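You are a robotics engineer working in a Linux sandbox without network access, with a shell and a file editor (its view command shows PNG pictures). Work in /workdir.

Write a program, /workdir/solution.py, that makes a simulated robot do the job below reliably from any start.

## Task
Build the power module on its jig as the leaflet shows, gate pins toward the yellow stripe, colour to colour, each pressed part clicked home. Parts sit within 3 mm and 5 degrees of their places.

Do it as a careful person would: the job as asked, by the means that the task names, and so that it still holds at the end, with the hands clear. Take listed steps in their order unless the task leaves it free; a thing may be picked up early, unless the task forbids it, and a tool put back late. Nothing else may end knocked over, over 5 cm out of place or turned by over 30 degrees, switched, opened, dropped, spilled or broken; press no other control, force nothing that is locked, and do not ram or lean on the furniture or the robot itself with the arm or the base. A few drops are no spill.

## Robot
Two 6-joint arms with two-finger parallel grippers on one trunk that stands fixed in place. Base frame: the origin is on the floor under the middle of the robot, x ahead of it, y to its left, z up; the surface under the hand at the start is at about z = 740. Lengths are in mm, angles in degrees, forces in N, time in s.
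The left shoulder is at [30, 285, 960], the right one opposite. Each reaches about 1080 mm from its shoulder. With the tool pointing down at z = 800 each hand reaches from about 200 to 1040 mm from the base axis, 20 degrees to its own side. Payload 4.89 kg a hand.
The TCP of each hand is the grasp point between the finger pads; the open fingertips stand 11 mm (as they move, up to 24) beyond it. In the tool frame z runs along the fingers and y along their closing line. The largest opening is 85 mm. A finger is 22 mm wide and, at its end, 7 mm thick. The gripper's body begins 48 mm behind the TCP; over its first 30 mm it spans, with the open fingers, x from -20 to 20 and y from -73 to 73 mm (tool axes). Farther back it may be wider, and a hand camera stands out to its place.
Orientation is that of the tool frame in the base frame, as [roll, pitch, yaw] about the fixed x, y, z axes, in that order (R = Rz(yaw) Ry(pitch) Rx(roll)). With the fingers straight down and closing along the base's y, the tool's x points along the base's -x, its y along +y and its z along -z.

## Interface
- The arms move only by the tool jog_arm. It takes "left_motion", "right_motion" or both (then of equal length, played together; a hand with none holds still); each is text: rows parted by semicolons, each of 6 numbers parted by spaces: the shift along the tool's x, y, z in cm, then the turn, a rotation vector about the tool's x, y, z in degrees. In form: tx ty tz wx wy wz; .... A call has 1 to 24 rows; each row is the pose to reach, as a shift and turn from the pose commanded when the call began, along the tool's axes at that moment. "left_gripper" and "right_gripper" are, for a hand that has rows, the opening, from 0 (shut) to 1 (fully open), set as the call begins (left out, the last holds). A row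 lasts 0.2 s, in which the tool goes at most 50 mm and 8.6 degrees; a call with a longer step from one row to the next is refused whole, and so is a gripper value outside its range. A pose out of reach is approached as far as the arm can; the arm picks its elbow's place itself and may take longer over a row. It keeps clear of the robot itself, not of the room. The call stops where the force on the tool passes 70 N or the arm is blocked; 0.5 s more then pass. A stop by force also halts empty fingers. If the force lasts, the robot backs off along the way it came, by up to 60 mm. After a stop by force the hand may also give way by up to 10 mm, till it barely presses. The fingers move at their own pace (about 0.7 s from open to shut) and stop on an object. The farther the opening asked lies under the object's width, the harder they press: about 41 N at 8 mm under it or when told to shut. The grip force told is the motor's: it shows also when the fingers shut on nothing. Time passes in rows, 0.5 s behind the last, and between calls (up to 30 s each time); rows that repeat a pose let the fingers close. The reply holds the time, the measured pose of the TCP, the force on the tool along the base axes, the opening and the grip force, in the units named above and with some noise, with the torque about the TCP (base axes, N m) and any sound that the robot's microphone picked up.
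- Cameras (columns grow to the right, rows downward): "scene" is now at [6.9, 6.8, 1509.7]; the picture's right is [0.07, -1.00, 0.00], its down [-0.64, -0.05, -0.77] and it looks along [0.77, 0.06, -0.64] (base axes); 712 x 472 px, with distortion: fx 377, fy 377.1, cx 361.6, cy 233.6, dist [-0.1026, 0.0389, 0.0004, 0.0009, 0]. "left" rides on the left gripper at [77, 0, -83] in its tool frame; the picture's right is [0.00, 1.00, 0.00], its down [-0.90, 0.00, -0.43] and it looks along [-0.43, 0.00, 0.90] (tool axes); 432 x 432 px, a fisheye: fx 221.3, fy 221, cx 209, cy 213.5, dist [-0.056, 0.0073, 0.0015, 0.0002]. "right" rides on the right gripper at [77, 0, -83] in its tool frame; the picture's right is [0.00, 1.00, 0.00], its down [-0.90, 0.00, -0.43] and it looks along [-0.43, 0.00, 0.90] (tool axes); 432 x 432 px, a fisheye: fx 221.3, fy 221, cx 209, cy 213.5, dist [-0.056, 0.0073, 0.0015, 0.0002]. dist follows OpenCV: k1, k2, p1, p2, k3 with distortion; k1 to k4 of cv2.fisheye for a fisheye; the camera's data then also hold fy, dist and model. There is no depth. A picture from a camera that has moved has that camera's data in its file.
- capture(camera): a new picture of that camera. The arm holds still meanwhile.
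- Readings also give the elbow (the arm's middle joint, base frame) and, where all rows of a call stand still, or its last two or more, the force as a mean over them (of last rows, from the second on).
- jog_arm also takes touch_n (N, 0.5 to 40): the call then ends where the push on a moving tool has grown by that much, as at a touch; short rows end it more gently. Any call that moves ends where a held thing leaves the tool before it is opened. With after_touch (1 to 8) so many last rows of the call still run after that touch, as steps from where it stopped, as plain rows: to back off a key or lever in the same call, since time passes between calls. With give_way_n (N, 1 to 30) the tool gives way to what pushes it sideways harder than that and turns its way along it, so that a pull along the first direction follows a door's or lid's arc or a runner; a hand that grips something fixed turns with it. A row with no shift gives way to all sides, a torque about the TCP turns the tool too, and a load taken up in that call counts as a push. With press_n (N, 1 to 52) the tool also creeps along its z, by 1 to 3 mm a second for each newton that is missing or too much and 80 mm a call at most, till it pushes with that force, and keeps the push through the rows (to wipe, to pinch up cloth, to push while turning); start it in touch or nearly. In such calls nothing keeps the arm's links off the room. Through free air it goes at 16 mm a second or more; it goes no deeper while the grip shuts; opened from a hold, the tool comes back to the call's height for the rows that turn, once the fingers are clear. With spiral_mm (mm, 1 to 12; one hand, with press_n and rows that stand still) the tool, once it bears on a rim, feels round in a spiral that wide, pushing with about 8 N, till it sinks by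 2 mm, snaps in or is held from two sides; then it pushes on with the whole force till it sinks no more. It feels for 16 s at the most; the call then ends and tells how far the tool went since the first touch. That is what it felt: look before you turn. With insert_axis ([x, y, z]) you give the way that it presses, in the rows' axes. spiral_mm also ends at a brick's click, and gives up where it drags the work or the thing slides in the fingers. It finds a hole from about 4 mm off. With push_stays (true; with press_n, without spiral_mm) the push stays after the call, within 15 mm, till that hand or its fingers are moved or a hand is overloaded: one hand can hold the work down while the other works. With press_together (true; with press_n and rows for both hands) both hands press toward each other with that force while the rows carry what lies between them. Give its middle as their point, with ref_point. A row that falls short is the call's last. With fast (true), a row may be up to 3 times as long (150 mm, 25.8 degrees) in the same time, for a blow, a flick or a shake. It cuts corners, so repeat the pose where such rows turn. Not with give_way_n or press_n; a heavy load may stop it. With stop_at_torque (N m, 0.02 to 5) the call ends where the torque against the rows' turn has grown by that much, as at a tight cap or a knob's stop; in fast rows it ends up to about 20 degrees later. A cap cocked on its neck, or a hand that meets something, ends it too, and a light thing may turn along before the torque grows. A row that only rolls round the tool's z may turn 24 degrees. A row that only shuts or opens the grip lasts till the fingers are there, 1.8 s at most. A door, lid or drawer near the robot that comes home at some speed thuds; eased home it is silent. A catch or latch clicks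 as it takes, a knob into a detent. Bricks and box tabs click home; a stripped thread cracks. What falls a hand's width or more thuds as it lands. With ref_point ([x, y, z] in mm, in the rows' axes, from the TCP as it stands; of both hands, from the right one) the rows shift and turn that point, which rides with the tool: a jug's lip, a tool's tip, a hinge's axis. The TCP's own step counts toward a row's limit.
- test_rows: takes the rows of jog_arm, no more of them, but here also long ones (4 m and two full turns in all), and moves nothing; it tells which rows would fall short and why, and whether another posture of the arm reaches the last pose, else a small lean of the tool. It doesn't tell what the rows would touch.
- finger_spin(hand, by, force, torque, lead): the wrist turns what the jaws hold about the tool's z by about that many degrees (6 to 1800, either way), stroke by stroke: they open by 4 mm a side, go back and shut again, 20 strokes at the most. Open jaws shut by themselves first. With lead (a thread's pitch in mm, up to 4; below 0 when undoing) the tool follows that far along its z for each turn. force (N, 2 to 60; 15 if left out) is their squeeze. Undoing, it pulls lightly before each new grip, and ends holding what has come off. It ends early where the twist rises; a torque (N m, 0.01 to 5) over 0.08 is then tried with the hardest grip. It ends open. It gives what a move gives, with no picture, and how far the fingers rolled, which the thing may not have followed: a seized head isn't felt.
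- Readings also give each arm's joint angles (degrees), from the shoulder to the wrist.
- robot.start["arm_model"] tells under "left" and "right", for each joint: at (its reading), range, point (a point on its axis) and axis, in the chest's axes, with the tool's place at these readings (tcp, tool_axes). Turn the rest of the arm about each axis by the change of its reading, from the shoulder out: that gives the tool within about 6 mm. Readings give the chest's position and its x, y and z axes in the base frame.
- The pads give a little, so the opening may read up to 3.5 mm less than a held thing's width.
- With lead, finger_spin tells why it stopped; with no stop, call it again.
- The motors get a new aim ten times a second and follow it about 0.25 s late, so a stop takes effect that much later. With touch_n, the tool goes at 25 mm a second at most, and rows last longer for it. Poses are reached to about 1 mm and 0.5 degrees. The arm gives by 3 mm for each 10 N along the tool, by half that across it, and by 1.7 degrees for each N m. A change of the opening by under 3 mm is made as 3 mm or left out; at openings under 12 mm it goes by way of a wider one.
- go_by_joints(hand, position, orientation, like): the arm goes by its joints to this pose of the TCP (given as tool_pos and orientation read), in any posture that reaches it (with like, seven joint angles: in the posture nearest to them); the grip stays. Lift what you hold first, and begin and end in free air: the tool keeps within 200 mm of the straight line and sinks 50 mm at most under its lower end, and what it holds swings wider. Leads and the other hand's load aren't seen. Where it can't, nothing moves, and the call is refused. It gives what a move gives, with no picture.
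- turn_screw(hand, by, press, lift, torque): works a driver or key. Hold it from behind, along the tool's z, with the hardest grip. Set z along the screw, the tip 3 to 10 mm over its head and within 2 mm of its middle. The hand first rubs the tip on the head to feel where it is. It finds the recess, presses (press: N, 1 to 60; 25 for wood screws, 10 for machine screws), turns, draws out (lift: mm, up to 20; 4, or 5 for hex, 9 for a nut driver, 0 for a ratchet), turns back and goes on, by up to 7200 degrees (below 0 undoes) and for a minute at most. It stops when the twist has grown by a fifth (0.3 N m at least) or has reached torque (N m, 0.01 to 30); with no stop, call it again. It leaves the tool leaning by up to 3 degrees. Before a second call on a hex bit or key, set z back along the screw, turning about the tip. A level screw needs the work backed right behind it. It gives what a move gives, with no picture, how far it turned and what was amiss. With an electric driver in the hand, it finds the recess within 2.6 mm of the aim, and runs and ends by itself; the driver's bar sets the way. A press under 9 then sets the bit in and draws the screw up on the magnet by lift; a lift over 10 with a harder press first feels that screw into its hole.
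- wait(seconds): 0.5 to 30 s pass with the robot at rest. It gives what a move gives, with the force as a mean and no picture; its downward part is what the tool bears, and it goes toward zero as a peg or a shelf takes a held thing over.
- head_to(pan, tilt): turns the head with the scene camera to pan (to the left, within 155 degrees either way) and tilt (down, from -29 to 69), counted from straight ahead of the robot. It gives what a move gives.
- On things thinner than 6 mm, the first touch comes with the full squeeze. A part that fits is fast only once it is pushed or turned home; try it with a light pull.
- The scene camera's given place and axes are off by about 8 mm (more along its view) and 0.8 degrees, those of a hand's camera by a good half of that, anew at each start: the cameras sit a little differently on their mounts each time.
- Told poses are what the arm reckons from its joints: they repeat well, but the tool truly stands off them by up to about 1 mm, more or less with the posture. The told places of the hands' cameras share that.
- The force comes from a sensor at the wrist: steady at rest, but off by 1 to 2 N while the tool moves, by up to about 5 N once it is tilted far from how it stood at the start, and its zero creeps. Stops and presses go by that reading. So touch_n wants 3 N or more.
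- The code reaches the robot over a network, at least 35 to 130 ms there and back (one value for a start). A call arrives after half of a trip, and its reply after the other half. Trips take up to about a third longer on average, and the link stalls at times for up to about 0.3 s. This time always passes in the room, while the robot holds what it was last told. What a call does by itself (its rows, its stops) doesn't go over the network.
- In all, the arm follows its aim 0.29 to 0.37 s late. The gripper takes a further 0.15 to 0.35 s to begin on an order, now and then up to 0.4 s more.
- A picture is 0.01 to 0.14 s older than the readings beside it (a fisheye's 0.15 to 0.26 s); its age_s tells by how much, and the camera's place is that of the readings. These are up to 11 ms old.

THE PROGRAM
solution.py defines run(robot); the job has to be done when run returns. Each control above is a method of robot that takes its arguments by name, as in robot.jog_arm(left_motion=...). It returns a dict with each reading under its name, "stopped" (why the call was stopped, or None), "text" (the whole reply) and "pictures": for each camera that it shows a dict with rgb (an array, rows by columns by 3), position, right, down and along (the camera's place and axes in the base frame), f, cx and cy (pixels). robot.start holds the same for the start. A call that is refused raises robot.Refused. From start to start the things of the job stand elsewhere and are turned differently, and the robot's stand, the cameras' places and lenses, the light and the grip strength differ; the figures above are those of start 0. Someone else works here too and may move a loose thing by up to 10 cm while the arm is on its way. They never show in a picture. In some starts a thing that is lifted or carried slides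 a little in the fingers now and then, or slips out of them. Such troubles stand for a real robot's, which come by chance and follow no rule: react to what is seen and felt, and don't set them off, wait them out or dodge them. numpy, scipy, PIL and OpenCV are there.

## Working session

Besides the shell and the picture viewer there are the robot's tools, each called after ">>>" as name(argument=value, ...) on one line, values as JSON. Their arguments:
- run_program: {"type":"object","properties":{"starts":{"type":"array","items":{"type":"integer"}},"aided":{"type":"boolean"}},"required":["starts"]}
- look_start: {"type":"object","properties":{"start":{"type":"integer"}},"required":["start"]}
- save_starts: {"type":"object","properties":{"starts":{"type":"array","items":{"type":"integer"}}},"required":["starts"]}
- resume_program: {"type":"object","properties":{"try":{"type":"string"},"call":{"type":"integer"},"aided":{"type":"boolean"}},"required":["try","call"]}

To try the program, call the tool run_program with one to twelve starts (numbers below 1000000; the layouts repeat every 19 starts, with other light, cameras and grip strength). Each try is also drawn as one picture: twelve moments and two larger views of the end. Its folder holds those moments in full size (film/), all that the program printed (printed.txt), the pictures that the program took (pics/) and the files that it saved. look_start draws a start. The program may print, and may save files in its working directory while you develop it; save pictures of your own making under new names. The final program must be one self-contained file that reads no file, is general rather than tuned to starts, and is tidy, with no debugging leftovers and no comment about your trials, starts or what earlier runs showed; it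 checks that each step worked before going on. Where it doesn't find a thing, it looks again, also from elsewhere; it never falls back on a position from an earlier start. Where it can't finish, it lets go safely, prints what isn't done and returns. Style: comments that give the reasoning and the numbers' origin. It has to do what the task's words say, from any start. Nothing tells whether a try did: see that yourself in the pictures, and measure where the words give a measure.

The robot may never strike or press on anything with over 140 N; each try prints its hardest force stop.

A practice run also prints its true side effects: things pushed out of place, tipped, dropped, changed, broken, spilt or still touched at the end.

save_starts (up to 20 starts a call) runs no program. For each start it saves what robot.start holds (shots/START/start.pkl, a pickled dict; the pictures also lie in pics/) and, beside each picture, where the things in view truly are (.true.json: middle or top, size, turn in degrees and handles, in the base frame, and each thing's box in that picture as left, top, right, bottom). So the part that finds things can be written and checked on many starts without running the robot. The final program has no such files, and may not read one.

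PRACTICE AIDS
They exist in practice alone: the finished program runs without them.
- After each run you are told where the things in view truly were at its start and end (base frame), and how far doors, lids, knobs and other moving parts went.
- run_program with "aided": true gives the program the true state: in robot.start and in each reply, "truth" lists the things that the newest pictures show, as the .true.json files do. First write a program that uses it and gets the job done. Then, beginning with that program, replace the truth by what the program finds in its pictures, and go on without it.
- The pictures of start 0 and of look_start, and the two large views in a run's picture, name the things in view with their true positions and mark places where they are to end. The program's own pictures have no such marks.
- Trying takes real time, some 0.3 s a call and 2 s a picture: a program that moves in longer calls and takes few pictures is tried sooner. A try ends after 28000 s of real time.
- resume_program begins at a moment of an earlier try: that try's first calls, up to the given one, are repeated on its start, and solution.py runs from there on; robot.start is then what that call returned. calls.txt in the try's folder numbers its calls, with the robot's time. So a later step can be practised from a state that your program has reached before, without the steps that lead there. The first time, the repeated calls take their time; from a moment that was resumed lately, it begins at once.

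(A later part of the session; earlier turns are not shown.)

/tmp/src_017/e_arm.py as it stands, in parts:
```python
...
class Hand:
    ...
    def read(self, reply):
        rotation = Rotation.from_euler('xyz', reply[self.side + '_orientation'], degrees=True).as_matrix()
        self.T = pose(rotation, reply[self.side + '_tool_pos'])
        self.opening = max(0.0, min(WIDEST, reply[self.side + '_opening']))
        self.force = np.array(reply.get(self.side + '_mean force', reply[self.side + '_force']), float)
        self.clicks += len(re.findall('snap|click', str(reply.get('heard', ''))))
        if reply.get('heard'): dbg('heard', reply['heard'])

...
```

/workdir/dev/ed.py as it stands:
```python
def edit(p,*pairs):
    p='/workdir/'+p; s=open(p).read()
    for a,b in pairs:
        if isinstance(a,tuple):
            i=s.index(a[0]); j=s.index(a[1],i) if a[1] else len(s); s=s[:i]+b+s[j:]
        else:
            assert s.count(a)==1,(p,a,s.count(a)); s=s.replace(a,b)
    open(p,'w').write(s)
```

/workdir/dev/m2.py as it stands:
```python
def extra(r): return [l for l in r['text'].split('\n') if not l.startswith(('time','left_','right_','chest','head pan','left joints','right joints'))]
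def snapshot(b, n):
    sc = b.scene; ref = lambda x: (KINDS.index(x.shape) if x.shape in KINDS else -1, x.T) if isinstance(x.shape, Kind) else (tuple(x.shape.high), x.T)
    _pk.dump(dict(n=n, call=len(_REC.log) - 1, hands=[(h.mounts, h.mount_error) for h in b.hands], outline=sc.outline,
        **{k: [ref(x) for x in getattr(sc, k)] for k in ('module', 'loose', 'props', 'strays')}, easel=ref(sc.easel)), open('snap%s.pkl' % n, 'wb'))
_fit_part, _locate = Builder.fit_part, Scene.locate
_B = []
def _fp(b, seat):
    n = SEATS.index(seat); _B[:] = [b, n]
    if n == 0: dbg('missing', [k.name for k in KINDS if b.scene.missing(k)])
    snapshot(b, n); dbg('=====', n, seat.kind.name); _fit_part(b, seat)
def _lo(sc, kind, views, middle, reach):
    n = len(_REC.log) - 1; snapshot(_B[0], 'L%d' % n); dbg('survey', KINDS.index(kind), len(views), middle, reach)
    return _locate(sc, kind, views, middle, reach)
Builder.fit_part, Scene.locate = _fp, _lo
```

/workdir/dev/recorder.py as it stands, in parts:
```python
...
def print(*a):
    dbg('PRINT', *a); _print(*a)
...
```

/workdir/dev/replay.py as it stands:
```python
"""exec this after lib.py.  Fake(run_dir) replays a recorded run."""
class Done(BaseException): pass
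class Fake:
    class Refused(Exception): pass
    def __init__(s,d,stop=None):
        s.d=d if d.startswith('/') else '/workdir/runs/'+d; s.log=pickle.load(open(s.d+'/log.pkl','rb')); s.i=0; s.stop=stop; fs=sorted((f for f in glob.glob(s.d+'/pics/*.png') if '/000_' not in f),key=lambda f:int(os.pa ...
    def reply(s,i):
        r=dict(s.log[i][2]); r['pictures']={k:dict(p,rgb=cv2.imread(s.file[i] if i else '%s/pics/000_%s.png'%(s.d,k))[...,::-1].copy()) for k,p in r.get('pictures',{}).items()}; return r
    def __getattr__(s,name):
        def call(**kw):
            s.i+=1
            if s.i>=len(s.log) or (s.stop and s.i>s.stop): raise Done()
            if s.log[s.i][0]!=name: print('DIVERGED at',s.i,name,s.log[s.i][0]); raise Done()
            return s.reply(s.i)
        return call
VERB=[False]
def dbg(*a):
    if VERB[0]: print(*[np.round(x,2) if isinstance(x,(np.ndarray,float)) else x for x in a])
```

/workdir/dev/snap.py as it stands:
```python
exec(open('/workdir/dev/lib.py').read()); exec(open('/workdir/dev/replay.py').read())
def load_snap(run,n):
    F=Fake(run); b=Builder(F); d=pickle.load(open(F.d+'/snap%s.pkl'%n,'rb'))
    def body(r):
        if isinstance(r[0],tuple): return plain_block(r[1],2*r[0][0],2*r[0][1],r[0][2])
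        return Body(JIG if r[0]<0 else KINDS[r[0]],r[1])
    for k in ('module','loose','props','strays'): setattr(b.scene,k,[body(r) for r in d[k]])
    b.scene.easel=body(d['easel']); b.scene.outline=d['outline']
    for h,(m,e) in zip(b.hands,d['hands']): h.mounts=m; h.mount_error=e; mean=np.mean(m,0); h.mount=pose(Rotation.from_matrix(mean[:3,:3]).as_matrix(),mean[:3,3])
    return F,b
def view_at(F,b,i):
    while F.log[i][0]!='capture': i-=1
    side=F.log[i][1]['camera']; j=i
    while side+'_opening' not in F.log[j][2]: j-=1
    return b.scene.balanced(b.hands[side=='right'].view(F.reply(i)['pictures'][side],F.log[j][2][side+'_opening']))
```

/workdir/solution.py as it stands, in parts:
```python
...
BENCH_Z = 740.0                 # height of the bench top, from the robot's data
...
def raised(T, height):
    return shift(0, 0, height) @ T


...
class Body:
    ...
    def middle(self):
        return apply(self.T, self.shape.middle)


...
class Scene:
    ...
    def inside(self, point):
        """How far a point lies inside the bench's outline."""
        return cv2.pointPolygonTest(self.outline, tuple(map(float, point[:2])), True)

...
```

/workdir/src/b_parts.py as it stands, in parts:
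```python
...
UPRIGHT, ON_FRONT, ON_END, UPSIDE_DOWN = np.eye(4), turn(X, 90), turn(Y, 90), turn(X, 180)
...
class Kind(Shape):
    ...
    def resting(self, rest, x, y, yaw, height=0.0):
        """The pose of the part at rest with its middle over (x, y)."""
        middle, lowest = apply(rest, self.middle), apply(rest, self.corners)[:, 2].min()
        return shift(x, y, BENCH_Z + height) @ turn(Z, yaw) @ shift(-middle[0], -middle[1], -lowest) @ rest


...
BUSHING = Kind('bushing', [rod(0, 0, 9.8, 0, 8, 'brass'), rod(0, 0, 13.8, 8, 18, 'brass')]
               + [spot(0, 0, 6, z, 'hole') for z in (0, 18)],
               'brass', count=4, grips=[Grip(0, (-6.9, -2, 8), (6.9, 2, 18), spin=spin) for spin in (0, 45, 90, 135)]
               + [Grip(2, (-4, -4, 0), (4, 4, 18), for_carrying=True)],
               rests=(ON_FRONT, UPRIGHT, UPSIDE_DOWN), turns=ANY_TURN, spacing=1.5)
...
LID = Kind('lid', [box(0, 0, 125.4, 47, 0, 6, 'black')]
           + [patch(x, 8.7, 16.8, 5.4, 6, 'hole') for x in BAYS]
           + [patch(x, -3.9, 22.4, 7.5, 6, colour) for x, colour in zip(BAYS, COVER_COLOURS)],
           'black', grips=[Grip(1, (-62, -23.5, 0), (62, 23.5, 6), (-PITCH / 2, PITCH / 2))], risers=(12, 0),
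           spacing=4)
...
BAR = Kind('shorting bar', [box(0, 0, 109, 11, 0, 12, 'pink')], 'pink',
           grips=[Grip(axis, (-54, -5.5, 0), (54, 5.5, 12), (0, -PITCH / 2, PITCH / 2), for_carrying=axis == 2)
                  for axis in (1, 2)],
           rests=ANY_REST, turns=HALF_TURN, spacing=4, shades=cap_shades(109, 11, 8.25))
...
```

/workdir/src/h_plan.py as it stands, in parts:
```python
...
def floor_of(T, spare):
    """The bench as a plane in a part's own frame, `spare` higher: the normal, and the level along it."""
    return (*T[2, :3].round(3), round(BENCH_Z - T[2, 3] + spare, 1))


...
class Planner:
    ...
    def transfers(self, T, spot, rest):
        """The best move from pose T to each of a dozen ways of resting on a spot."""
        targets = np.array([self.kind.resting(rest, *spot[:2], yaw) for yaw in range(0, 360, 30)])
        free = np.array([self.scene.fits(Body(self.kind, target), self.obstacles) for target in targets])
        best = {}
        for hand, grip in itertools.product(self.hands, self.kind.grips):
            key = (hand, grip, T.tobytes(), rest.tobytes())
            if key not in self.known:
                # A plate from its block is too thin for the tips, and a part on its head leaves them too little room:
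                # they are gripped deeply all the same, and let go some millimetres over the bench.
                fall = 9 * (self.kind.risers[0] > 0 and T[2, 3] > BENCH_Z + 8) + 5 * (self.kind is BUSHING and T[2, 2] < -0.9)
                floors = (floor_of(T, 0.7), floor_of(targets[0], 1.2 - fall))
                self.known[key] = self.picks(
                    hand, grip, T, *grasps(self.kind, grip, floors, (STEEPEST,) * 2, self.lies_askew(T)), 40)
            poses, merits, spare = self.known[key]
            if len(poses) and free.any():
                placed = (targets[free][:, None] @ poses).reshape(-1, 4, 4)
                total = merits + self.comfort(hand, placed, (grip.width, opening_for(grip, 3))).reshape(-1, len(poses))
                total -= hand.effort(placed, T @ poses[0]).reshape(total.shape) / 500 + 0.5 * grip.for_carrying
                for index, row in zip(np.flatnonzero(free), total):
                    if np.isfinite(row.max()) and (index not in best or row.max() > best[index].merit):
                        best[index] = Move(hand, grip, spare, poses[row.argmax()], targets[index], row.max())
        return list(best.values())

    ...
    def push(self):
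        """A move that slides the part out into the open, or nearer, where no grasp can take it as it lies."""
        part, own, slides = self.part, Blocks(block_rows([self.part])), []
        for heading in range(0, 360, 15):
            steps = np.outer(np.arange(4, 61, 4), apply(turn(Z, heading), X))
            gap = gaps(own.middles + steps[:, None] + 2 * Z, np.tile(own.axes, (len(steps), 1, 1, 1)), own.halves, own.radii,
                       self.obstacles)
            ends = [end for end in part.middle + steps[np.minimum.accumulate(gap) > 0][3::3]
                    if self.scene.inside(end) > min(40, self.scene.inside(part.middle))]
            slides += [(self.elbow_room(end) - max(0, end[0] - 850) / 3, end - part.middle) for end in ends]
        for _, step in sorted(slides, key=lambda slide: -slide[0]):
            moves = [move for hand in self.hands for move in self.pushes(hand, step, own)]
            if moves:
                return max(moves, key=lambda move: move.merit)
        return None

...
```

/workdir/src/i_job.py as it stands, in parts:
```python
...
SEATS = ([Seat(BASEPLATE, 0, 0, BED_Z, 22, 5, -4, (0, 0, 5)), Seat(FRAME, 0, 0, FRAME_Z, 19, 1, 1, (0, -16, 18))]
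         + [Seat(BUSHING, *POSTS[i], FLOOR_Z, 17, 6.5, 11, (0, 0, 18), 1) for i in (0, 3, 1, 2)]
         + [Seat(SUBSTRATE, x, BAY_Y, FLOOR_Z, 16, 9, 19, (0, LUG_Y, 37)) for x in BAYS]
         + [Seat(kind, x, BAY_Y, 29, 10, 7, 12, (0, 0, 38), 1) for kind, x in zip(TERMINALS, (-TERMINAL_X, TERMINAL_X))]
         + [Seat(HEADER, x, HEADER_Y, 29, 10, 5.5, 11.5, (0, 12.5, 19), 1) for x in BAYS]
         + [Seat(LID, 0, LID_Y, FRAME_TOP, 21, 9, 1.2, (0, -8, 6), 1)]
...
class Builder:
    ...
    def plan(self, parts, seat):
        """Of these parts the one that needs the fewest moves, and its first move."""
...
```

```bash
cd /workdir; cat > /tmp/pl.py <<'E'
exec(open('/workdir/dev/snap.py').read())
def chain(b,part,seat):
    VERB[0]=True
    for i in range(5):
        t=time.time()
        try: part,move=b.plan([part],seat)
        except Setback as e: print('  FAIL',e,time.time()-t); return
        print('   -> %.1fs'%(time.time()-t),move.target[2,:3].round(2), 'tool',(part.T@move.grasp)[:3,3].round(0), (part.T@move.grasp)[:3,2].round(2))
        if move.final: return
        part.T=move.target; part.askew=False
if __name__=='__main__':
    F,b=load_snap('017_start9',13); chain(b,b.scene.loose[-1],SEATS[13])
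    F,b=load_snap('017_start15',5); p=[x for x in b.scene.loose if x.shape is BUSHING][0]; p.T=BUSHING.resting(UPSIDE_DOWN,705,135,0); chain(b,p,SEATS[5])
    for rest in (ON_FRONT,UPSIDE_DOWN):
        F,b=load_snap('017_start6',18); p=b.scene.loose[0]; p.T=BAR.resting(rest,720,78,-66); chain(b,p,SEATS[18])
    for r in ('017_start12','017_start17'):
        F,b=load_snap(r,14); p=[x for x in b.scene.loose if x.shape is LID][0]; chain(b,p,SEATS[14])
E
python3 /tmp/pl.py 2>&1 | sed 's/  */ /g' | cut -c1-140
```

```text
plan push right [1044.94 -216.8 743.5 ] [-50.23 13.46 0. ] 30.0
 -> 1.2s [0. 1. 0.] tool [1055. -225. 768.] [ 0.49 0.1 -0.87]
plan header stops 1 right w 18.0 lean 45.0 45.0 to [ 712. -112. 740.] merit 0.28 19
 -> 0.4s [0. 0. 1.] tool [ 993. -216. 766.] [ 0.1 0.7 -0.71]
plan header stops 0 left w 7.0 lean 0.0 0.0 to [796.66 7.42 769. ] merit 1.78 2
 -> 0.1s [0. 0. 1.] tool [ 712. -112. 776.] [ 0. 0. -1.]
plan bushing stops 2 left w 13.8 lean 60.0 30.0 to [716.5 123.79 746.9 ] merit 2.81 156
 -> 1.0s [0. 1. 0.] tool [705. 119. 763.] [ 0. 0.87 -0.5 ]
plan bushing stops 1 right w 13.8 lean 45.0 45.0 to [712. 104. 740.05] merit 2.99 23
 -> 0.3s [0. 0. 1.] tool [703. 101. 766.] [ 0.35 0.61 -0.71]
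plan bushing stops 0 right w 13.8 lean 0.0 0.0 to [ 836.32 -138.27 763. ] merit 2.14 2
 -> 0.1s [0. 0. 1.] tool [713. 106. 775.] [ 0. 0. -1.]
plan shorting bar stops 2 left w 12.0 lean 45.0 45.0 to [ 697. -105.2 794.5] merit 3.64 84
 -> 1.3s [-1. 0. 0.] tool [712. 96. 766.] [ 0.29 -0.65 -0.71]
plan shorting bar stops 1 left w 11.0 lean 45.0 45.0 to [ 700. -100. 740.] merit 3.19 19
 -> 0.2s [0. 0. 1.] tool [710. -83. 815.] [-0.35 -0.61 -0.71]
plan shorting bar stops 0 left w 11.0 lean 0.0 0.0 to [797.42 99.22 788. ] merit 2.23 2
 -> 0.0s [0. 0. 1.] tool [ 700. -100. 767.] [ 0. 0. -1.]
plan shorting bar stops 2 right w 11.0 lean 45.0 45.0 to [ 703. -105.2 794.5] merit 3.81 84
 -> 1.1s [-1. 0. 0.] tool [712. 96. 766.] [ 0.29 -0.65 -0.71]
plan shorting bar stops 1 left w 11.0 lean 45.0 45.0 to [ 700. -100. 740.] merit 3.28 19
 -> 0.2s [0. 0. 1.] tool [690. -83. 815.] [ 0.35 -0.61 -0.71]
plan shorting bar stops 0 left w 11.0 lean 0.0 0.0 to [797.42 99.22 788. ] merit 2.23 2
 -> 0.0s [0. 0. 1.] tool [ 700. -100. 767.] [ 0. 0. -1.]
plan push right [ 983.21 -150.92 755. ] [34.64 20. 0. ] 15.0
 -> 0.4s [0. 0. 1.] tool [ 947. -174. 779.] [ 0.16 0.2 -0.97]
plan push right [1017.85 -130.92 755. ] [-13.46 50.23 0. ] 30.0
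 -> 0.2s [0. 0. 1.] tool [1026. -208. 778.] [ 0.48 0.14 -0.87]
plan push right [1004.39 -80.7 755. ] [-36.77 36.77 0. ] 30.0
 -> 0.2s [0. 0. 1.] tool [1047. -139. 781.] [ 0.47 0.17 -0.87]
plan lid stops 1 left w 47.0 lean 37.5 37.5 to [760. 368. 740.] merit -1.51 18
 -> 0.1s [0. 0. 1.] tool [958. -6. 771.] [ 0.15 -0.59 -0.79]
plan lid stops 0 left w 47.0 lean 0.0 0.0 to [876.78 150.08 779. ] merit -0.18 2
 -> 0.0s [0. 0. 1.] tool [778. 357. 763.] [ 0. 0. -1.]
plan push right [ 998.03 -204.94 755. ] [-52. 0. 0.] 30.0
 -> 0.5s [0. 0. 1.] tool [1033. -208. 779.] [ 0.49 0.11 -0.87]
plan lid stops 0 right w 47.0 lean 0.0 0.0 to [826.43 48.79 779. ] merit -0.54 2
 -> 0.0s [0. 0. 1.] tool [ 952. -225. 775.] [ 0. 0. -1.]
```

```bash
cd /workdir; cat > /tmp/p2.py <<'E'
exec(open('dev/ed.py').read())
edit('src/h_plan.py',
(("        best = {}\n        for hand, grip in","                floors = (floor_of(T, 0.7)"),
"""        # A plate from its block is too thin for the fingertips, and a bushing on its head leaves them too little room:
        # they are gripped deeply all the same, and let go some millimetres over the bench.
        fall = 9 * (self.kind.risers[0] > 0 and T[2, 3] > BENCH_Z + 8) + 5 * (self.kind is BUSHING and T[2, 2] < -0.9)
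        best = {}
        for hand, grip in itertools.product(self.hands, self.kind.grips):
            key = (hand, grip, T.tobytes(), rest.tobytes())
            if key not in self.known:
"""),
("placed = (targets[free][:, None] @ poses).reshape(-1, 4, 4)","placed = raised(targets[free][:, None] @ poses, fall).reshape(-1, 4, 4)"),
("if self.scene.inside(end) > min(40, self.scene.inside(part.middle))]","if self.scene.inside(end) > min(40, self.scene.inside(part.middle)) and end[0] < max(900, part.middle[0])]"),
)
E
python3 /tmp/p2.py; python3 /tmp/pl.py 2>&1 | sed 's/  */ /g' | cut -c1-140 | tail -8; dev/build.sh dev/m2.py dev/drop.py; wc -l solution.py
```

```text
plan lid stops 1 right w 47.0 lean 12.0 12.0 to [ 736. -208. 740.] merit -1.86 12
 -> 0.1s [0. 0. 1.] tool [ 986. -172. 769.] [ 0.2 0.05 -0.98]
plan lid stops 0 left w 47.0 lean 0.0 0.0 to [876.78 150.08 779. ] merit -0.24 2
 -> 0.0s [0. 0. 1.] tool [ 725. -190. 763.] [ 0. 0. -1.]
plan lid stops 1 right w 47.0 lean 12.0 12.0 to [ 868. -232. 740.] merit -1.44 18
 -> 0.1s [0. 0. 1.] tool [ 989. -186. 769.] [ 0.2 0.06 -0.98]
plan lid stops 0 right w 47.0 lean 0.0 0.0 to [826.43 48.79 779. ] merit -0.19 2
 -> 0.0s [0. 0. 1.] tool [ 868. -211. 763.] [ 0. 0. -1.]
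2083 solution.py
2083 solution.py
```

>>> run_program(starts=[0,1,2,3,4,5,7,8,13,14])

```text
start 0: the program ran to its end; ended at 716 s after 229 calls; force stops 0; side effects: none; picture: runs/018_start0/film.png
truly, at the start (base frame, mm): module baseplate middle [913.0, 289.0, 754.0], turned -87.0 degrees; case frame middle [813.0, 197.0, 749.0], turned 96.0 degrees; die substrate middle [683.0, 438.0, 758.0], turned 170.0 degrees; die substrate middle [722.0, 284.0, 758.0], turned -38.0 degrees; die substrate middle [668.0, -7.0, 758.0], turned 166.0 degrees; corner bushing middle [751.0, -63.0, 747.0], turned -153.0 degrees; corner bushing middle [686.0, -175.0, 747.0], turned -27.0 degrees; corner bushing middle [978.0, -259.0, 747.0], turned 71.0 degrees; gate pin header middle [935.0, -116.0, 743.0], turned 177.0 degrees; gate pin header middle [627.0, -441.0, 743.0], turned -7.0 degrees; gate pin header middle [880.0, -479.0, 743.0], turned 52.0 degrees; red supply terminal middle [788.0, -199.0, 759.0], turned -103.0 degrees; blue supply terminal middle [698.0, -300.0, 759.0], turned -75.0 degrees; module lid middle [890.0, -351.0, 755.0], turned -126.0 degrees; orange lug cover middle [690.0, -240.0, 745.0], turned -156.0 degrees; green lug cover middle [906.0, -163.0, 745.0], turned 105.0 degrees
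truly, at the end (base frame, mm): module baseplate middle [820.0, -51.0, 760.0], turned 90.0 degrees; case frame middle [821.0, -51.0, 770.0], turned -90.0 degrees; die substrate middle [683.0, 438.0, 758.0], turned 170.0 degrees; die substrate middle [722.0, 284.0, 758.0], turned -38.0 degrees; die substrate middle [668.0, -7.0, 758.0], turned 166.0 degrees; corner bushing middle [751.0, -63.0, 747.0], turned -153.0 degrees; corner bushing middle [817.0, 35.0, 778.0], turned 73.0 degrees; corner bushing middle [976.0, 0.0, 747.0], turned 111.0 degrees; gate pin header middle [935.0, -116.0, 743.0], turned 177.0 degrees; gate pin header middle [627.0, -441.0, 743.0], turned -7.0 degrees; gate pin header middle [880.0, -479.0, 743.0], turned 52.0 degrees; red supply terminal middle [788.0, -199.0, 759.0], turned -103.0 degrees; blue supply terminal middle [698.0, -300.0, 759.0], turned -75.0 degrees; module lid middle [890.0, -351.0, 755.0], turned -126.0 degrees; orange lug cover middle [690.0, -240.0, 745.0], turned -156.0 degrees; green lug cover middle [906.0, -163.0, 745.0], turned 105.0 degrees
the frame does not lie as it seemed to
dropped bushing on purpose
no way was found to take the bushing
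no way was found to take the bushing
no way was found to take the bushing
no way was found to take the bushing
no way was found to take the bushing
no way was found to take the bushing
no way was found to take the bushing
no way was found to take the bushing
no way was found to take the bushing
no way was found to take the bushing
no way was found to take the bushing
no way was found to take the bushing
no way was found to take the bushing
no way was found to take the bushing
Stopped: the bushing could not be fitted. Not fitted: bushing, bushing, bushing, bushing, substrate, substrate, substrate, red terminal, blue terminal, header, header, header, lid, orange cover, green cover, yellow cover, shorting bar

start 1: the program ran to its end; ended at 4652 s after 1938 calls; force stops 0; side effects: none; picture: runs/018_start1/film.png
truly, at the start (base frame, mm): module baseplate middle [917.0, 311.0, 754.0], turned -88.0 degrees; case frame middle [750.0, 203.0, 749.0], turned 17.0 degrees; die substrate middle [727.0, 382.0, 758.0], turned -105.0 degrees; die substrate middle [659.0, 38.0, 758.0], turned -171.0 degrees; die substrate middle [806.0, 343.0, 758.0], turned 29.0 degrees; corner bushing middle [960.0, 107.0, 747.0], turned 72.0 degrees; corner bushing middle [733.0, -104.0, 747.0], turned 78.0 degrees; corner bushing middle [707.0, 102.0, 747.0], turned -56.0 degrees; gate pin header middle [868.0, -224.0, 743.0], turned 13.0 degrees; gate pin header middle [689.0, -251.0, 743.0], turned 149.0 degrees; gate pin header middle [685.0, -144.0, 743.0], turned 42.0 degrees; red supply terminal middle [635.0, -101.0, 759.0], turned -104.0 degrees; blue supply terminal middle [858.0, -180.0, 759.0], turned -115.0 degrees; module lid middle [871.0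, -328.0, 755.0], turned -91.0 degrees; orange lug cover middle [758.0, -153.0, 745.0], turned 6.0 degrees; green lug cover middle [897.0, -148.0, 745.0], turned 14.0 degrees
truly, at the end (base frame, mm): module baseplate middle [864.0, 81.0, 766.0], turned 45.0 degrees; case frame middle [750.0, 203.0, 749.0], turned 17.0 degrees; die substrate middle [727.0, 382.0, 758.0], turned -105.0 degrees; die substrate middle [659.0, 38.0, 758.0], turned -171.0 degrees; die substrate middle [806.0, 343.0, 758.0], turned 29.0 degrees; corner bushing middle [960.0, 107.0, 747.0], turned 72.0 degrees; corner bushing middle [733.0, -104.0, 747.0], turned 78.0 degrees; corner bushing middle [707.0, 102.0, 747.0], turned -56.0 degrees; gate pin header middle [868.0, -224.0, 743.0], turned 13.0 degrees; gate pin header middle [689.0, -251.0, 743.0], turned 149.0 degrees; gate pin header middle [685.0, -144.0, 743.0], turned 42.0 degrees; red supply terminal middle [635.0, -101.0, 759.0], turned -104.0 degrees; blue supply terminal middle [858.0, -180.0, 759.0], turned -115.0 degrees; module lid middle [871.0, -328.0, 755.0], turned -91.0 degrees; orange lug cover middle [758.0, -153.0, 745.0], turned 6.0 degrees; green lug cover middle [897.0, -148.0, 745.0], turned 14.0 degrees
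dropped baseplate on purpose
a baseplate is nowhere to be seen
a baseplate is nowhere to be seen
a baseplate is nowhere to be seen
a baseplate is nowhere to be seen
a baseplate is nowhere to be seen
a baseplate is nowhere to be seen
a baseplate is nowhere to be seen
a baseplate is nowhere to be seen
a baseplate is nowhere to be seen
a baseplate is nowhere to be seen
a baseplate is nowhere to be seen
a baseplate is nowhere to be seen
a baseplate is nowhere to be seen
a baseplate is nowhere to be seen
a baseplate is nowhere to be seen
Stopped: the baseplate could not be fitted. Not fitted: baseplate, frame, bushing, bushing, bushing, bushing, substrate, substrate, substrate, red terminal, blue terminal, header, header, header, lid, orange cover, green cover, yellow cover, shorting bar

start 2: the program ran to its end; ended at 5672 s after 2384 calls; force stops 0; side effects: none; picture: runs/018_start2/film.png
truly, at the start (base frame, mm): module baseplate middle [944.0, 327.0, 754.0], turned -119.0 degrees; case frame middle [807.0, 311.0, 749.0], turned 84.0 degrees; die substrate middle [703.0, 429.0, 758.0], turned -159.0 degrees; die substrate middle [744.0, 160.0, 758.0], turned -17.0 degrees; die substrate middle [689.0, 22.0, 758.0], turned 97.0 degrees; corner bushing middle [678.0, 290.0, 747.0], turned -63.0 degrees; corner bushing middle [707.0, -56.0, 747.0], turned 149.0 degrees; corner bushing middle [742.0, -154.0, 747.0], turned -112.0 degrees; corner bushing middle [747.0, -47.0, 747.0], turned 94.0 degrees; gate pin header middle [869.0, -497.0, 743.0], turned -51.0 degrees; gate pin header middle [713.0, -309.0, 743.0], turned 79.0 degrees; gate pin header middle [822.0, -328.0, 743.0], turned 47.0 degrees; red supply terminal middle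 [798.0, -133.0, 759.0], turned -94.0 degrees; blue supply terminal middle [666.0, -203.0, 759.0], turned -109.0 degrees; module lid middle [916.0, -257.0, 755.0], turned -102.0 degrees; orange lug cover middle [650.0, -413.0, 745.0], turned 136.0 degrees
truly, at the end (base frame, mm): case frame middle [821.0, 0.0, 770.0], turned -90.0 degrees; die substrate middle [825.0, 0.0, 781.0], turned -91.0 degrees; die substrate middle [825.0, 42.0, 782.0], turned -90.0 degrees; die substrate middle [825.0, -42.0, 782.0], turned -90.0 degrees; corner bushing middle [805.0, -88.0, 772.0], turned -70.0 degrees; corner bushing middle [805.0, 88.0, 772.0], turned 32.0 degrees; corner bushing middle [837.0, 88.0, 772.0], turned 17.0 degrees; corner bushing middle [837.0, -88.0, 772.0], turned -117.0 degrees; gate pin header middle [798.0, 42.0, 782.0], turned -90.0 degrees; gate pin header middle [798.0, 0.0, 782.0], turned -90.0 degrees; gate pin header middle [800.0, -110.0, 753.0], turned 114.0 degrees; red supply terminal middle [825.0, 68.0, 788.0], turned -90.0 degrees; blue supply terminal middle [825.0, -68.0, 788.0], turned 90.0 degrees; module lid middle [916.0, -257.0, 755.0], turned -102.0 degrees; orange lug cover middle [650.0, -413.0, 745.0], turned 136.0 degrees; green lug cover middle [790.0, -226.0, 745.0], turned -24.0 degrees
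dropped bushing on purpose
dropped bushing on purpose
dropped bushing on purpose
dropped bushing on purpose
dropped substrate on purpose
dropped substrate on purpose
dropped substrate on purpose
dropped red terminal on purpose
dropped blue terminal on purpose
dropped header on purpose
a header is nowhere to be seen
a header is nowhere to be seen
a header is nowhere to be seen
a header is nowhere to be seen
a header is nowhere to be seen
a header is nowhere to be seen
a header is nowhere to be seen
a header is nowhere to be seen
a header is nowhere to be seen
a header is nowhere to be seen
a header is nowhere to be seen
a header is nowhere to be seen
a header is nowhere to be seen
a header is nowhere to be seen
Stopped: the header could not be fitted. Not fitted: header, lid, orange cover, green cover, yellow cover, shorting bar

start 3: the program ran to its end; ended at 7412 s after 2829 calls; force stops 0; side effects: none; picture: runs/018_start3/film.png
truly, at the start (base frame, mm): module baseplate middle [917.0, 354.0, 754.0], turned -89.0 degrees; case frame middle [728.0, 331.0, 749.0], turned 101.0 degrees; die substrate middle [938.0, 144.0, 758.0], turned -152.0 degrees; die substrate middle [649.0, 489.0, 758.0], turned 151.0 degrees; die substrate middle [735.0, 180.0, 758.0], turned 1.0 degrees; corner bushing middle [824.0, 266.0, 747.0], turned -93.0 degrees; corner bushing middle [904.0, -61.0, 747.0], turned 123.0 degrees; corner bushing middle [723.0, -124.0, 747.0], turned -98.0 degrees; corner bushing middle [624.0, 215.0, 747.0], turned 168.0 degrees; gate pin header middle [947.0, 27.0, 743.0], turned 150.0 degrees; gate pin header middle [789.0, -120.0, 743.0], turned 128.0 degrees; gate pin header middle [964.0, -62.0, 743.0], turned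 175.0 degrees; red supply terminal middle [861.0, -119.0, 759.0], turned -128.0 degrees; blue supply terminal middle [887.0, -150.0, 759.0], turned -92.0 degrees; module lid middle [943.0, -193.0, 755.0], turned -97.0 degrees; orange lug cover middle [664.0, -215.0, 745.0], turned 66.0 degrees
truly, at the end (base frame, mm): case frame middle [820.0, 50.0, 770.0], turned -90.0 degrees; die substrate middle [824.0, 8.0, 781.0], turned -90.0 degrees; die substrate middle [824.0, 92.0, 781.0], turned -90.0 degrees; die substrate middle [824.0, 50.0, 781.0], turned -90.0 degrees; corner bushing middle [804.0, -38.0, 772.0], turned 15.0 degrees; corner bushing middle [836.0, -38.0, 772.0], turned -26.0 degrees; corner bushing middle [804.0, 138.0, 772.0], turned -46.0 degrees; gate pin header middle [797.0, 8.0, 783.0], turned 90.0 degrees; gate pin header middle [797.0, 92.0, 782.0], turned -90.0 degrees; gate pin header middle [797.0, 50.0, 782.0], turned -90.0 degrees; red supply terminal middle [825.0, 118.0, 788.0], turned 90.0 degrees; blue supply terminal middle [824.0, -18.0, 788.0], turned -90.0 degrees; module lid middle [943.0, -193.0, 755.0], turned -97.0 degrees; orange lug cover middle [664.0, -215.0, 745.0], turned 66.0 degrees; green lug cover middle [639.0, -321.0, 745.0], turned -122.0 degrees; yellow lug cover middle [853.0, -230.0, 745.0], turned 98.0 degrees
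the baseplate slipped out of the fingers
dropped bushing on purpose
dropped bushing on purpose
dropped bushing on purpose
dropped substrate on purpose
the substrate slipped out of the fingers
dropped blue terminal on purpose
dropped header on purpose
dropped header on purpose
a header is nowhere to be seen
a header is nowhere to be seen
a header is nowhere to be seen
a header is nowhere to be seen
a header is nowhere to be seen
a header is nowhere to be seen
a header is nowhere to be seen
a header is nowhere to be seen
a header is nowhere to be seen
a header is nowhere to be seen
a header is nowhere to be seen
a header is nowhere to be seen
a header is nowhere to be seen
Stopped: the header could not be fitted. Not fitted: header, lid, orange cover, green cover, yellow cover, shorting bar

start 4: the program ran to its end; ended at 1181 s after 463 calls; force stops 0; side effects: none; picture: runs/018_start4/film.png
truly, at the start (base frame, mm): module baseplate middle [903.0, 242.0, 754.0], turned -96.0 degrees; case frame middle [776.0, 243.0, 749.0], turned -64.0 degrees; die substrate middle [654.0, 203.0, 758.0], turned 173.0 degrees; die substrate middle [739.0, 417.0, 758.0], turned 170.0 degrees; die substrate middle [682.0, -105.0, 758.0], turned -44.0 degrees; corner bushing middle [757.0, -134.0, 747.0], turned -12.0 degrees; corner bushing middle [656.0, 80.0, 747.0], turned 61.0 degrees; corner bushing middle [889.0, 11.0, 747.0], turned 62.0 degrees; corner bushing middle [873.0, 119.0, 747.0], turned 84.0 degrees; gate pin header middle [770.0, -261.0, 743.0], turned 85.0 degrees; gate pin header middle [658.0, -470.0, 743.0], turned 27.0 degrees; gate pin header middle [744.0, -92.0, 743.0], turned 168.0 degrees; red supply terminal middle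 [842.0, -247.0, 759.0], turned -116.0 degrees; blue supply terminal middle [762.0, -301.0, 759.0], turned -76.0 degrees; module lid middle [937.0, -335.0, 755.0], turned -66.0 degrees; orange lug cover middle [931.0, -475.0, 745.0], turned 97.0 degrees
truly, at the end (base frame, mm): module baseplate middle [820.0, -50.0, 760.0], turned 90.0 degrees; case frame middle [820.0, -50.0, 770.0], turned -90.0 degrees; die substrate middle [654.0, 203.0, 758.0], turned 173.0 degrees; die substrate middle [739.0, 417.0, 758.0], turned 170.0 degrees; die substrate middle [682.0, -105.0, 758.0], turned -44.0 degrees; corner bushing middle [804.0, -138.0, 772.0], turned 26.0 degrees; corner bushing middle [836.0, 38.0, 772.0], turned -133.0 degrees; corner bushing middle [834.0, -20.0, 772.0], turned 147.0 degrees; corner bushing middle [804.0, 38.0, 772.0], turned -140.0 degrees; gate pin header middle [770.0, -261.0, 743.0], turned 85.0 degrees; gate pin header middle [658.0, -470.0, 743.0], turned 27.0 degrees; gate pin header middle [744.0, -92.0, 743.0], turned 168.0 degrees; red supply terminal middle [842.0, -247.0, 759.0], turned -116.0 degrees; blue supply terminal middle [762.0, -301.0, 759.0], turned -76.0 degrees; module lid middle [937.0, -335.0, 755.0], turned -66.0 degrees; orange lug cover middle [931.0, -475.0, 745.0], turned 97.0 degrees
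dropped bushing on purpose
dropped bushing on purpose
dropped bushing on purpose
no way was found to take the bushing
no way was found to take the bushing
no way was found to take the bushing
no way was found to take the bushing
no way was found to take the bushing
no way was found to take the bushing
no way was found to take the bushing
no way was found to take the bushing
no way was found to take the bushing
no way was found to take the bushing
no way was found to take the bushing
no way was found to take the bushing
no way was found to take the bushing
no way was found to take the bushing
no way was found to take the bushing
Stopped: the bushing could not be fitted. Not fitted: bushing, substrate, substrate, substrate, red terminal, blue terminal, header, header, header, lid, orange cover, green cover, yellow cover, shorting bar

start 5: the program ran to its end; ended at 4340 s after 1571 calls; force stops 0; side effects: none; picture: runs/018_start5/film.png
truly, at the start (base frame, mm): module baseplate middle [873.0, 336.0, 754.0], turned -88.0 degrees; case frame middle [787.0, 311.0, 749.0], turned -96.0 degrees; die substrate middle [810.0, 479.0, 758.0], turned 173.0 degrees; die substrate middle [735.0, 487.0, 758.0], turned -86.0 degrees; die substrate middle [689.0, -80.0, 758.0], turned 78.0 degrees; corner bushing middle [835.0, 180.0, 747.0], turned 115.0 degrees; corner bushing middle [914.0, 90.0, 747.0], turned -46.0 degrees; corner bushing middle [697.0, 306.0, 747.0], turned -144.0 degrees; corner bushing middle [631.0, 95.0, 747.0], turned 44.0 degrees; gate pin header middle [941.0, 30.0, 743.0], turned 147.0 degrees; gate pin header middle [704.0, -234.0, 743.0], turned 79.0 degrees; gate pin header middle [941.0, -242.0, 743.0], turned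 -71.0 degrees; red supply terminal middle [749.0, -99.0, 759.0], turned -129.0 degrees; blue supply terminal middle [667.0, -130.0, 759.0], turned -88.0 degrees; module lid middle [863.0, -282.0, 755.0], turned -85.0 degrees; orange lug cover middle [845.0, -130.0, 745.0], turned -38.0 degrees
truly, at the end (base frame, mm): module baseplate middle [820.0, 50.0, 760.0], turned 90.0 degrees; case frame middle [787.0, 311.0, 749.0], turned -96.0 degrees; die substrate middle [810.0, 479.0, 758.0], turned 173.0 degrees; die substrate middle [735.0, 487.0, 758.0], turned -86.0 degrees; die substrate middle [689.0, -80.0, 758.0], turned 78.0 degrees; corner bushing middle [914.0, 90.0, 747.0], turned -46.0 degrees; corner bushing middle [697.0, 306.0, 747.0], turned -144.0 degrees; corner bushing middle [631.0, 95.0, 747.0], turned 44.0 degrees; gate pin header middle [941.0, 30.0, 743.0], turned 147.0 degrees; gate pin header middle [704.0, -234.0, 743.0], turned 79.0 degrees; gate pin header middle [941.0, -242.0, 743.0], turned -71.0 degrees; red supply terminal middle [749.0, -99.0, 759.0], turned -129.0 degrees; blue supply terminal middle [667.0, -130.0, 759.0], turned -88.0 degrees; module lid middle [863.0, -282.0, 755.0], turned -85.0 degrees; orange lug cover middle [845.0, -130.0, 745.0], turned -38.0 degrees; green lug cover middle [719.0, -300.0, 745.0], turned 65.0 degrees
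dropped baseplate on purpose
a baseplate is nowhere to be seen
a baseplate is nowhere to be seen
a baseplate is nowhere to be seen
a baseplate is nowhere to be seen
a baseplate is nowhere to be seen
a baseplate is nowhere to be seen
a baseplate is nowhere to be seen
a baseplate is nowhere to be seen
a baseplate is nowhere to be seen
a baseplate is nowhere to be seen
a baseplate is nowhere to be seen
a baseplate is nowhere to be seen
a baseplate is nowhere to be seen
a baseplate is nowhere to be seen
a baseplate is nowhere to be seen
Stopped: the baseplate could not be fitted. Not fitted: baseplate, frame, bushing, bushing, bushing, bushing, substrate, substrate, substrate, red terminal, blue terminal, header, header, header, lid, orange cover, green cover, yellow cover, shorting bar

start 7: the program ran to its end; ended at 1814 s after 926 calls; force stops 0; side effects: none; picture: runs/018_start7/film.png
truly, at the start (base frame, mm): module baseplate middle [943.0, 335.0, 754.0], turned -92.0 degrees; case frame middle [780.0, 362.0, 749.0], turned 81.0 degrees; die substrate middle [647.0, 469.0, 758.0], turned -175.0 degrees; die substrate middle [941.0, 180.0, 758.0], turned -65.0 degrees; die substrate middle [915.0, 75.0, 758.0], turned -5.0 degrees; corner bushing middle [752.0, 185.0, 747.0], turned 68.0 degrees; corner bushing middle [946.0, 19.0, 747.0], turned -102.0 degrees; corner bushing middle [699.0, -18.0, 747.0], turned 111.0 degrees; corner bushing middle [675.0, -229.0, 747.0], turned 35.0 degrees; gate pin header middle [856.0, -277.0, 743.0], turned 56.0 degrees; gate pin header middle [703.0, 103.0, 743.0], turned 129.0 degrees; gate pin header middle [851.0, -122.0, 743.0], turned -73.0 degrees; red supply terminal middle [694.0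, -100.0, 759.0], turned -117.0 degrees; blue supply terminal middle [851.0, -199.0, 759.0], turned -126.0 degrees; module lid middle [957.0, -199.0, 755.0], turned -121.0 degrees; orange lug cover middle [894.0, -64.0, 745.0], turned -25.0 degrees
truly, at the end (base frame, mm): case frame middle [821.0, 49.0, 770.0], turned -90.0 degrees; corner bushing middle [837.0, -38.0, 772.0], turned 131.0 degrees; corner bushing middle [837.0, 138.0, 772.0], turned -26.0 degrees; corner bushing middle [805.0, -39.0, 772.0], turned 73.0 degrees; corner bushing middle [805.0, 137.0, 772.0], turned -164.0 degrees; gate pin header middle [798.0, 7.0, 782.0], turned 90.0 degrees; gate pin header middle [798.0, 91.0, 782.0], turned 90.0 degrees; gate pin header middle [798.0, 49.0, 782.0], turned 90.0 degrees; red supply terminal middle [825.0, 118.0, 788.0], turned -90.0 degrees; blue supply terminal middle [825.0, -18.0, 788.0], turned 90.0 degrees; module lid middle [827.0, 49.0, 782.0], turned -90.0 degrees; orange lug cover middle [835.0, 91.0, 795.0], turned 90.0 degrees; green lug cover middle [835.0, 49.0, 795.0], turned 91.0 degrees; yellow lug cover middle [835.0, 7.0, 795.0], turned -90.0 degrees; shorting bar middle [798.0, 49.0, 794.0], turned -90.0 degrees
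dropped bushing on purpose
dropped bushing on purpose
dropped substrate on purpose
dropped substrate on purpose
the substrate does not go into its seat
the substrate does not go into its seat
dropped red terminal on purpose
dropped header on purpose
dropped header on purpose
dropped lid on purpose
the lid slipped out of the fingers
dropped green cover on purpose
dropped shorting bar on purpose
The module is built.

start 8: the program ran to its end; ended at 1929 s after 992 calls; force stops 0; side effects: none; picture: runs/018_start8/film.png
truly, at the start (base frame, mm): module baseplate middle [915.0, 438.0, 754.0], turned -91.0 degrees; case frame middle [824.0, 410.0, 749.0], turned -93.0 degrees; die substrate middle [716.0, 568.0, 758.0], turned 134.0 degrees; die substrate middle [740.0, 488.0, 758.0], turned -48.0 degrees; die substrate middle [787.0, 219.0, 758.0], turned -7.0 degrees; corner bushing middle [954.0, 22.0, 747.0], turned -168.0 degrees; corner bushing middle [715.0, 264.0, 747.0], turned 164.0 degrees; corner bushing middle [732.0, 138.0, 747.0], turned 166.0 degrees; corner bushing middle [879.0, -49.0, 747.0], turned 142.0 degrees; gate pin header middle [779.0, -110.0, 743.0], turned 92.0 degrees; gate pin header middle [759.0, 15.0, 743.0], turned -60.0 degrees; gate pin header middle [832.0, -142.0, 743.0], turned 61.0 degrees; red supply terminal middle [823.0, -93.0, 759.0], turned -82.0 degrees; blue supply terminal middle [772.0, -162.0, 759.0], turned -65.0 degrees; module lid middle [907.0, -202.0, 755.0], turned -87.0 degrees; orange lug cover middle [726.0, -157.0, 745.0], turned 49.0 degrees
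truly, at the end (base frame, mm): case frame middle [871.0, 100.0, 770.0], turned -90.0 degrees; corner bushing middle [855.0, 12.0, 772.0], turned 27.0 degrees; corner bushing middle [887.0, 188.0, 772.0], turned -115.0 degrees; corner bushing middle [855.0, 188.0, 772.0], turned 40.0 degrees; corner bushing middle [887.0, 12.0, 772.0], turned 97.0 degrees; gate pin header middle [848.0, 100.0, 782.0], turned -90.0 degrees; gate pin header middle [848.0, 58.0, 782.0], turned 91.0 degrees; gate pin header middle [848.0, 142.0, 782.0], turned -90.0 degrees; red supply terminal middle [875.0, 168.0, 788.0], turned 89.0 degrees; blue supply terminal middle [875.0, 32.0, 788.0], turned -89.0 degrees; module lid middle [877.0, 100.0, 782.0], turned -90.0 degrees; orange lug cover middle [885.0, 142.0, 795.0], turned 91.0 degrees; green lug cover middle [885.0, 100.0, 795.0], turned -90.0 degrees; yellow lug cover middle [886.0, 58.0, 795.0], turned -90.0 degrees; shorting bar middle [848.0, 100.0, 794.0], turned 90.0 degrees
dropped bushing on purpose
dropped substrate on purpose
dropped substrate on purpose
dropped red terminal on purpose
dropped blue terminal on purpose
dropped header on purpose
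dropped header on purpose
the header does not lie as it seemed to
dropped lid on purpose
dropped orange cover on purpose
dropped yellow cover on purpose
dropped shorting bar on purpose
The module is built.

start 13: the program ran to its end; ended at 1668 s after 851 calls; force stops 0; side effects: none; picture: runs/018_start13/film.png
truly, at the start (base frame, mm): module baseplate middle [918.0, 299.0, 754.0], turned -99.0 degrees; case frame middle [818.0, 365.0, 749.0], turned -94.0 degrees; die substrate middle [732.0, 125.0, 758.0], turned -85.0 degrees; die substrate middle [715.0, 202.0, 758.0], turned -105.0 degrees; die substrate middle [695.0, 365.0, 758.0], turned 167.0 degrees; corner bushing middle [729.0, 46.0, 747.0], turned 62.0 degrees; corner bushing middle [959.0, 41.0, 747.0], turned 31.0 degrees; corner bushing middle [909.0, -142.0, 747.0], turned 45.0 degrees; gate pin header middle [977.0, -88.0, 743.0], turned 35.0 degrees; gate pin header middle [782.0, -92.0, 743.0], turned -49.0 degrees; gate pin header middle [861.0, -102.0, 743.0], turned 33.0 degrees; red supply terminal middle [710.0, -168.0, 759.0], turned -54.0 degrees; blue supply terminal middle [750.0, -160.0, 759.0], turned -64.0 degrees; module lid middle [867.0, -232.0, 755.0], turned -50.0 degrees; orange lug cover middle [659.0, -1.0, 745.0], turned 107.0 degrees; green lug cover middle [963.0, -2.0, 745.0], turned 57.0 degrees
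truly, at the end (base frame, mm): case frame middle [821.0, 50.0, 770.0], turned -90.0 degrees; corner bushing middle [837.0, 138.0, 772.0], turned -11.0 degrees; corner bushing middle [805.0, 138.0, 772.0], turned 87.0 degrees; corner bushing middle [836.0, -38.0, 772.0], turned 111.0 degrees; corner bushing middle [804.0, -38.0, 772.0], turned 15.0 degrees; gate pin header middle [798.0, 8.0, 782.0], turned -90.0 degrees; gate pin header middle [798.0, 50.0, 782.0], turned -90.0 degrees; gate pin header middle [798.0, 92.0, 782.0], turned -90.0 degrees; red supply terminal middle [825.0, 118.0, 788.0], turned 90.0 degrees; blue supply terminal middle [825.0, -18.0, 788.0], turned 90.0 degrees; module lid middle [827.0, 50.0, 782.0], turned -90.0 degrees; orange lug cover middle [835.0, 92.0, 795.0], turned -90.0 degrees; green lug cover middle [835.0, 50.0, 795.0], turned 90.0 degrees; yellow lug cover middle [835.0, 8.0, 795.0], turned 90.0 degrees; shorting bar middle [798.0, 50.0, 794.0], turned -90.0 degrees
dropped frame on purpose
dropped bushing on purpose
dropped bushing on purpose
dropped substrate on purpose
the substrate is no longer where it was
dropped header on purpose
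dropped orange cover on purpose
dropped green cover on purpose
dropped yellow cover on purpose
The module is built.

start 14: the program ran to its end; ended at 5343 s after 2074 calls; force stops 0; side effects: none; picture: runs/018_start14/film.png
truly, at the start (base frame, mm): module baseplate middle [917.0, 386.0, 754.0], turned -76.0 degrees; case frame middle [794.0, 334.0, 749.0], turned -88.0 degrees; die substrate middle [697.0, 235.0, 758.0], turned 86.0 degrees; die substrate middle [692.0, 312.0, 758.0], turned 32.0 degrees; die substrate middle [727.0, -17.0, 758.0], turned 123.0 degrees; corner bushing middle [653.0, 183.0, 747.0], turned -162.0 degrees; corner bushing middle [933.0, 171.0, 747.0], turned -38.0 degrees; corner bushing middle [739.0, 145.0, 747.0], turned 61.0 degrees; corner bushing middle [665.0, 94.0, 747.0], turned -111.0 degrees; gate pin header middle [766.0, -448.0, 743.0], turned 109.0 degrees; gate pin header middle [835.0, -358.0, 743.0], turned 59.0 degrees; gate pin header middle [863.0, -213.0, 743.0], turned -87.0 degrees; red supply terminal middle [751.0, -166.0, 759.0], turned -126.0 degrees; blue supply terminal middle [867.0, -248.0, 759.0], turned -120.0 degrees; module lid middle [939.0, -233.0, 755.0], turned -89.0 degrees; orange lug cover middle [961.0, -140.0, 745.0], turned 79.0 degrees
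truly, at the end (base frame, mm): case frame middle [820.0, 49.0, 770.0], turned -90.0 degrees; die substrate middle [826.0, 7.0, 781.0], turned -90.0 degrees; die substrate middle [825.0, 50.0, 781.0], turned -90.0 degrees; die substrate middle [825.0, 92.0, 782.0], turned -90.0 degrees; corner bushing middle [804.0, -39.0, 772.0], turned 51.0 degrees; corner bushing middle [836.0, 137.0, 772.0], turned -26.0 degrees; corner bushing middle [836.0, -39.0, 772.0], turned 131.0 degrees; corner bushing middle [804.0, 137.0, 772.0], turned -8.0 degrees; gate pin header middle [766.0, -448.0, 743.0], turned 109.0 degrees; gate pin header middle [835.0, -358.0, 743.0], turned 59.0 degrees; gate pin header middle [863.0, -213.0, 743.0], turned -87.0 degrees; red supply terminal middle [816.0, 12.0, 776.0], turned -180.0 degrees; blue supply terminal middle [867.0, -248.0, 759.0], turned -120.0 degrees; module lid middle [939.0, -233.0, 755.0], turned -89.0 degrees; orange lug cover middle [961.0, -140.0, 745.0], turned 79.0 degrees; green lug cover middle [915.0, -356.0, 745.0], turned -22.0 degrees
dropped bushing on purpose
the fingers did not get hold of the bushing as they should
dropped bushing on purpose
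dropped bushing on purpose
dropped substrate on purpose
dropped substrate on purpose
dropped substrate on purpose
dropped red terminal on purpose
a red terminal is nowhere to be seen
a red terminal is nowhere to be seen
a red terminal is nowhere to be seen
a red terminal is nowhere to be seen
a red terminal is nowhere to be seen
a red terminal is nowhere to be seen
a red terminal is nowhere to be seen
a red terminal is nowhere to be seen
a red terminal is nowhere to be seen
a red terminal is nowhere to be seen
a red terminal is nowhere to be seen
a red terminal is nowhere to be seen
a red terminal is nowhere to be seen
a red terminal is nowhere to be seen
a red terminal is nowhere to be seen
Stopped: the red terminal could not be fitted. Not fitted: red terminal, blue terminal, header, header, header, lid, orange cover, green cover, yellow cover, shorting bar
```

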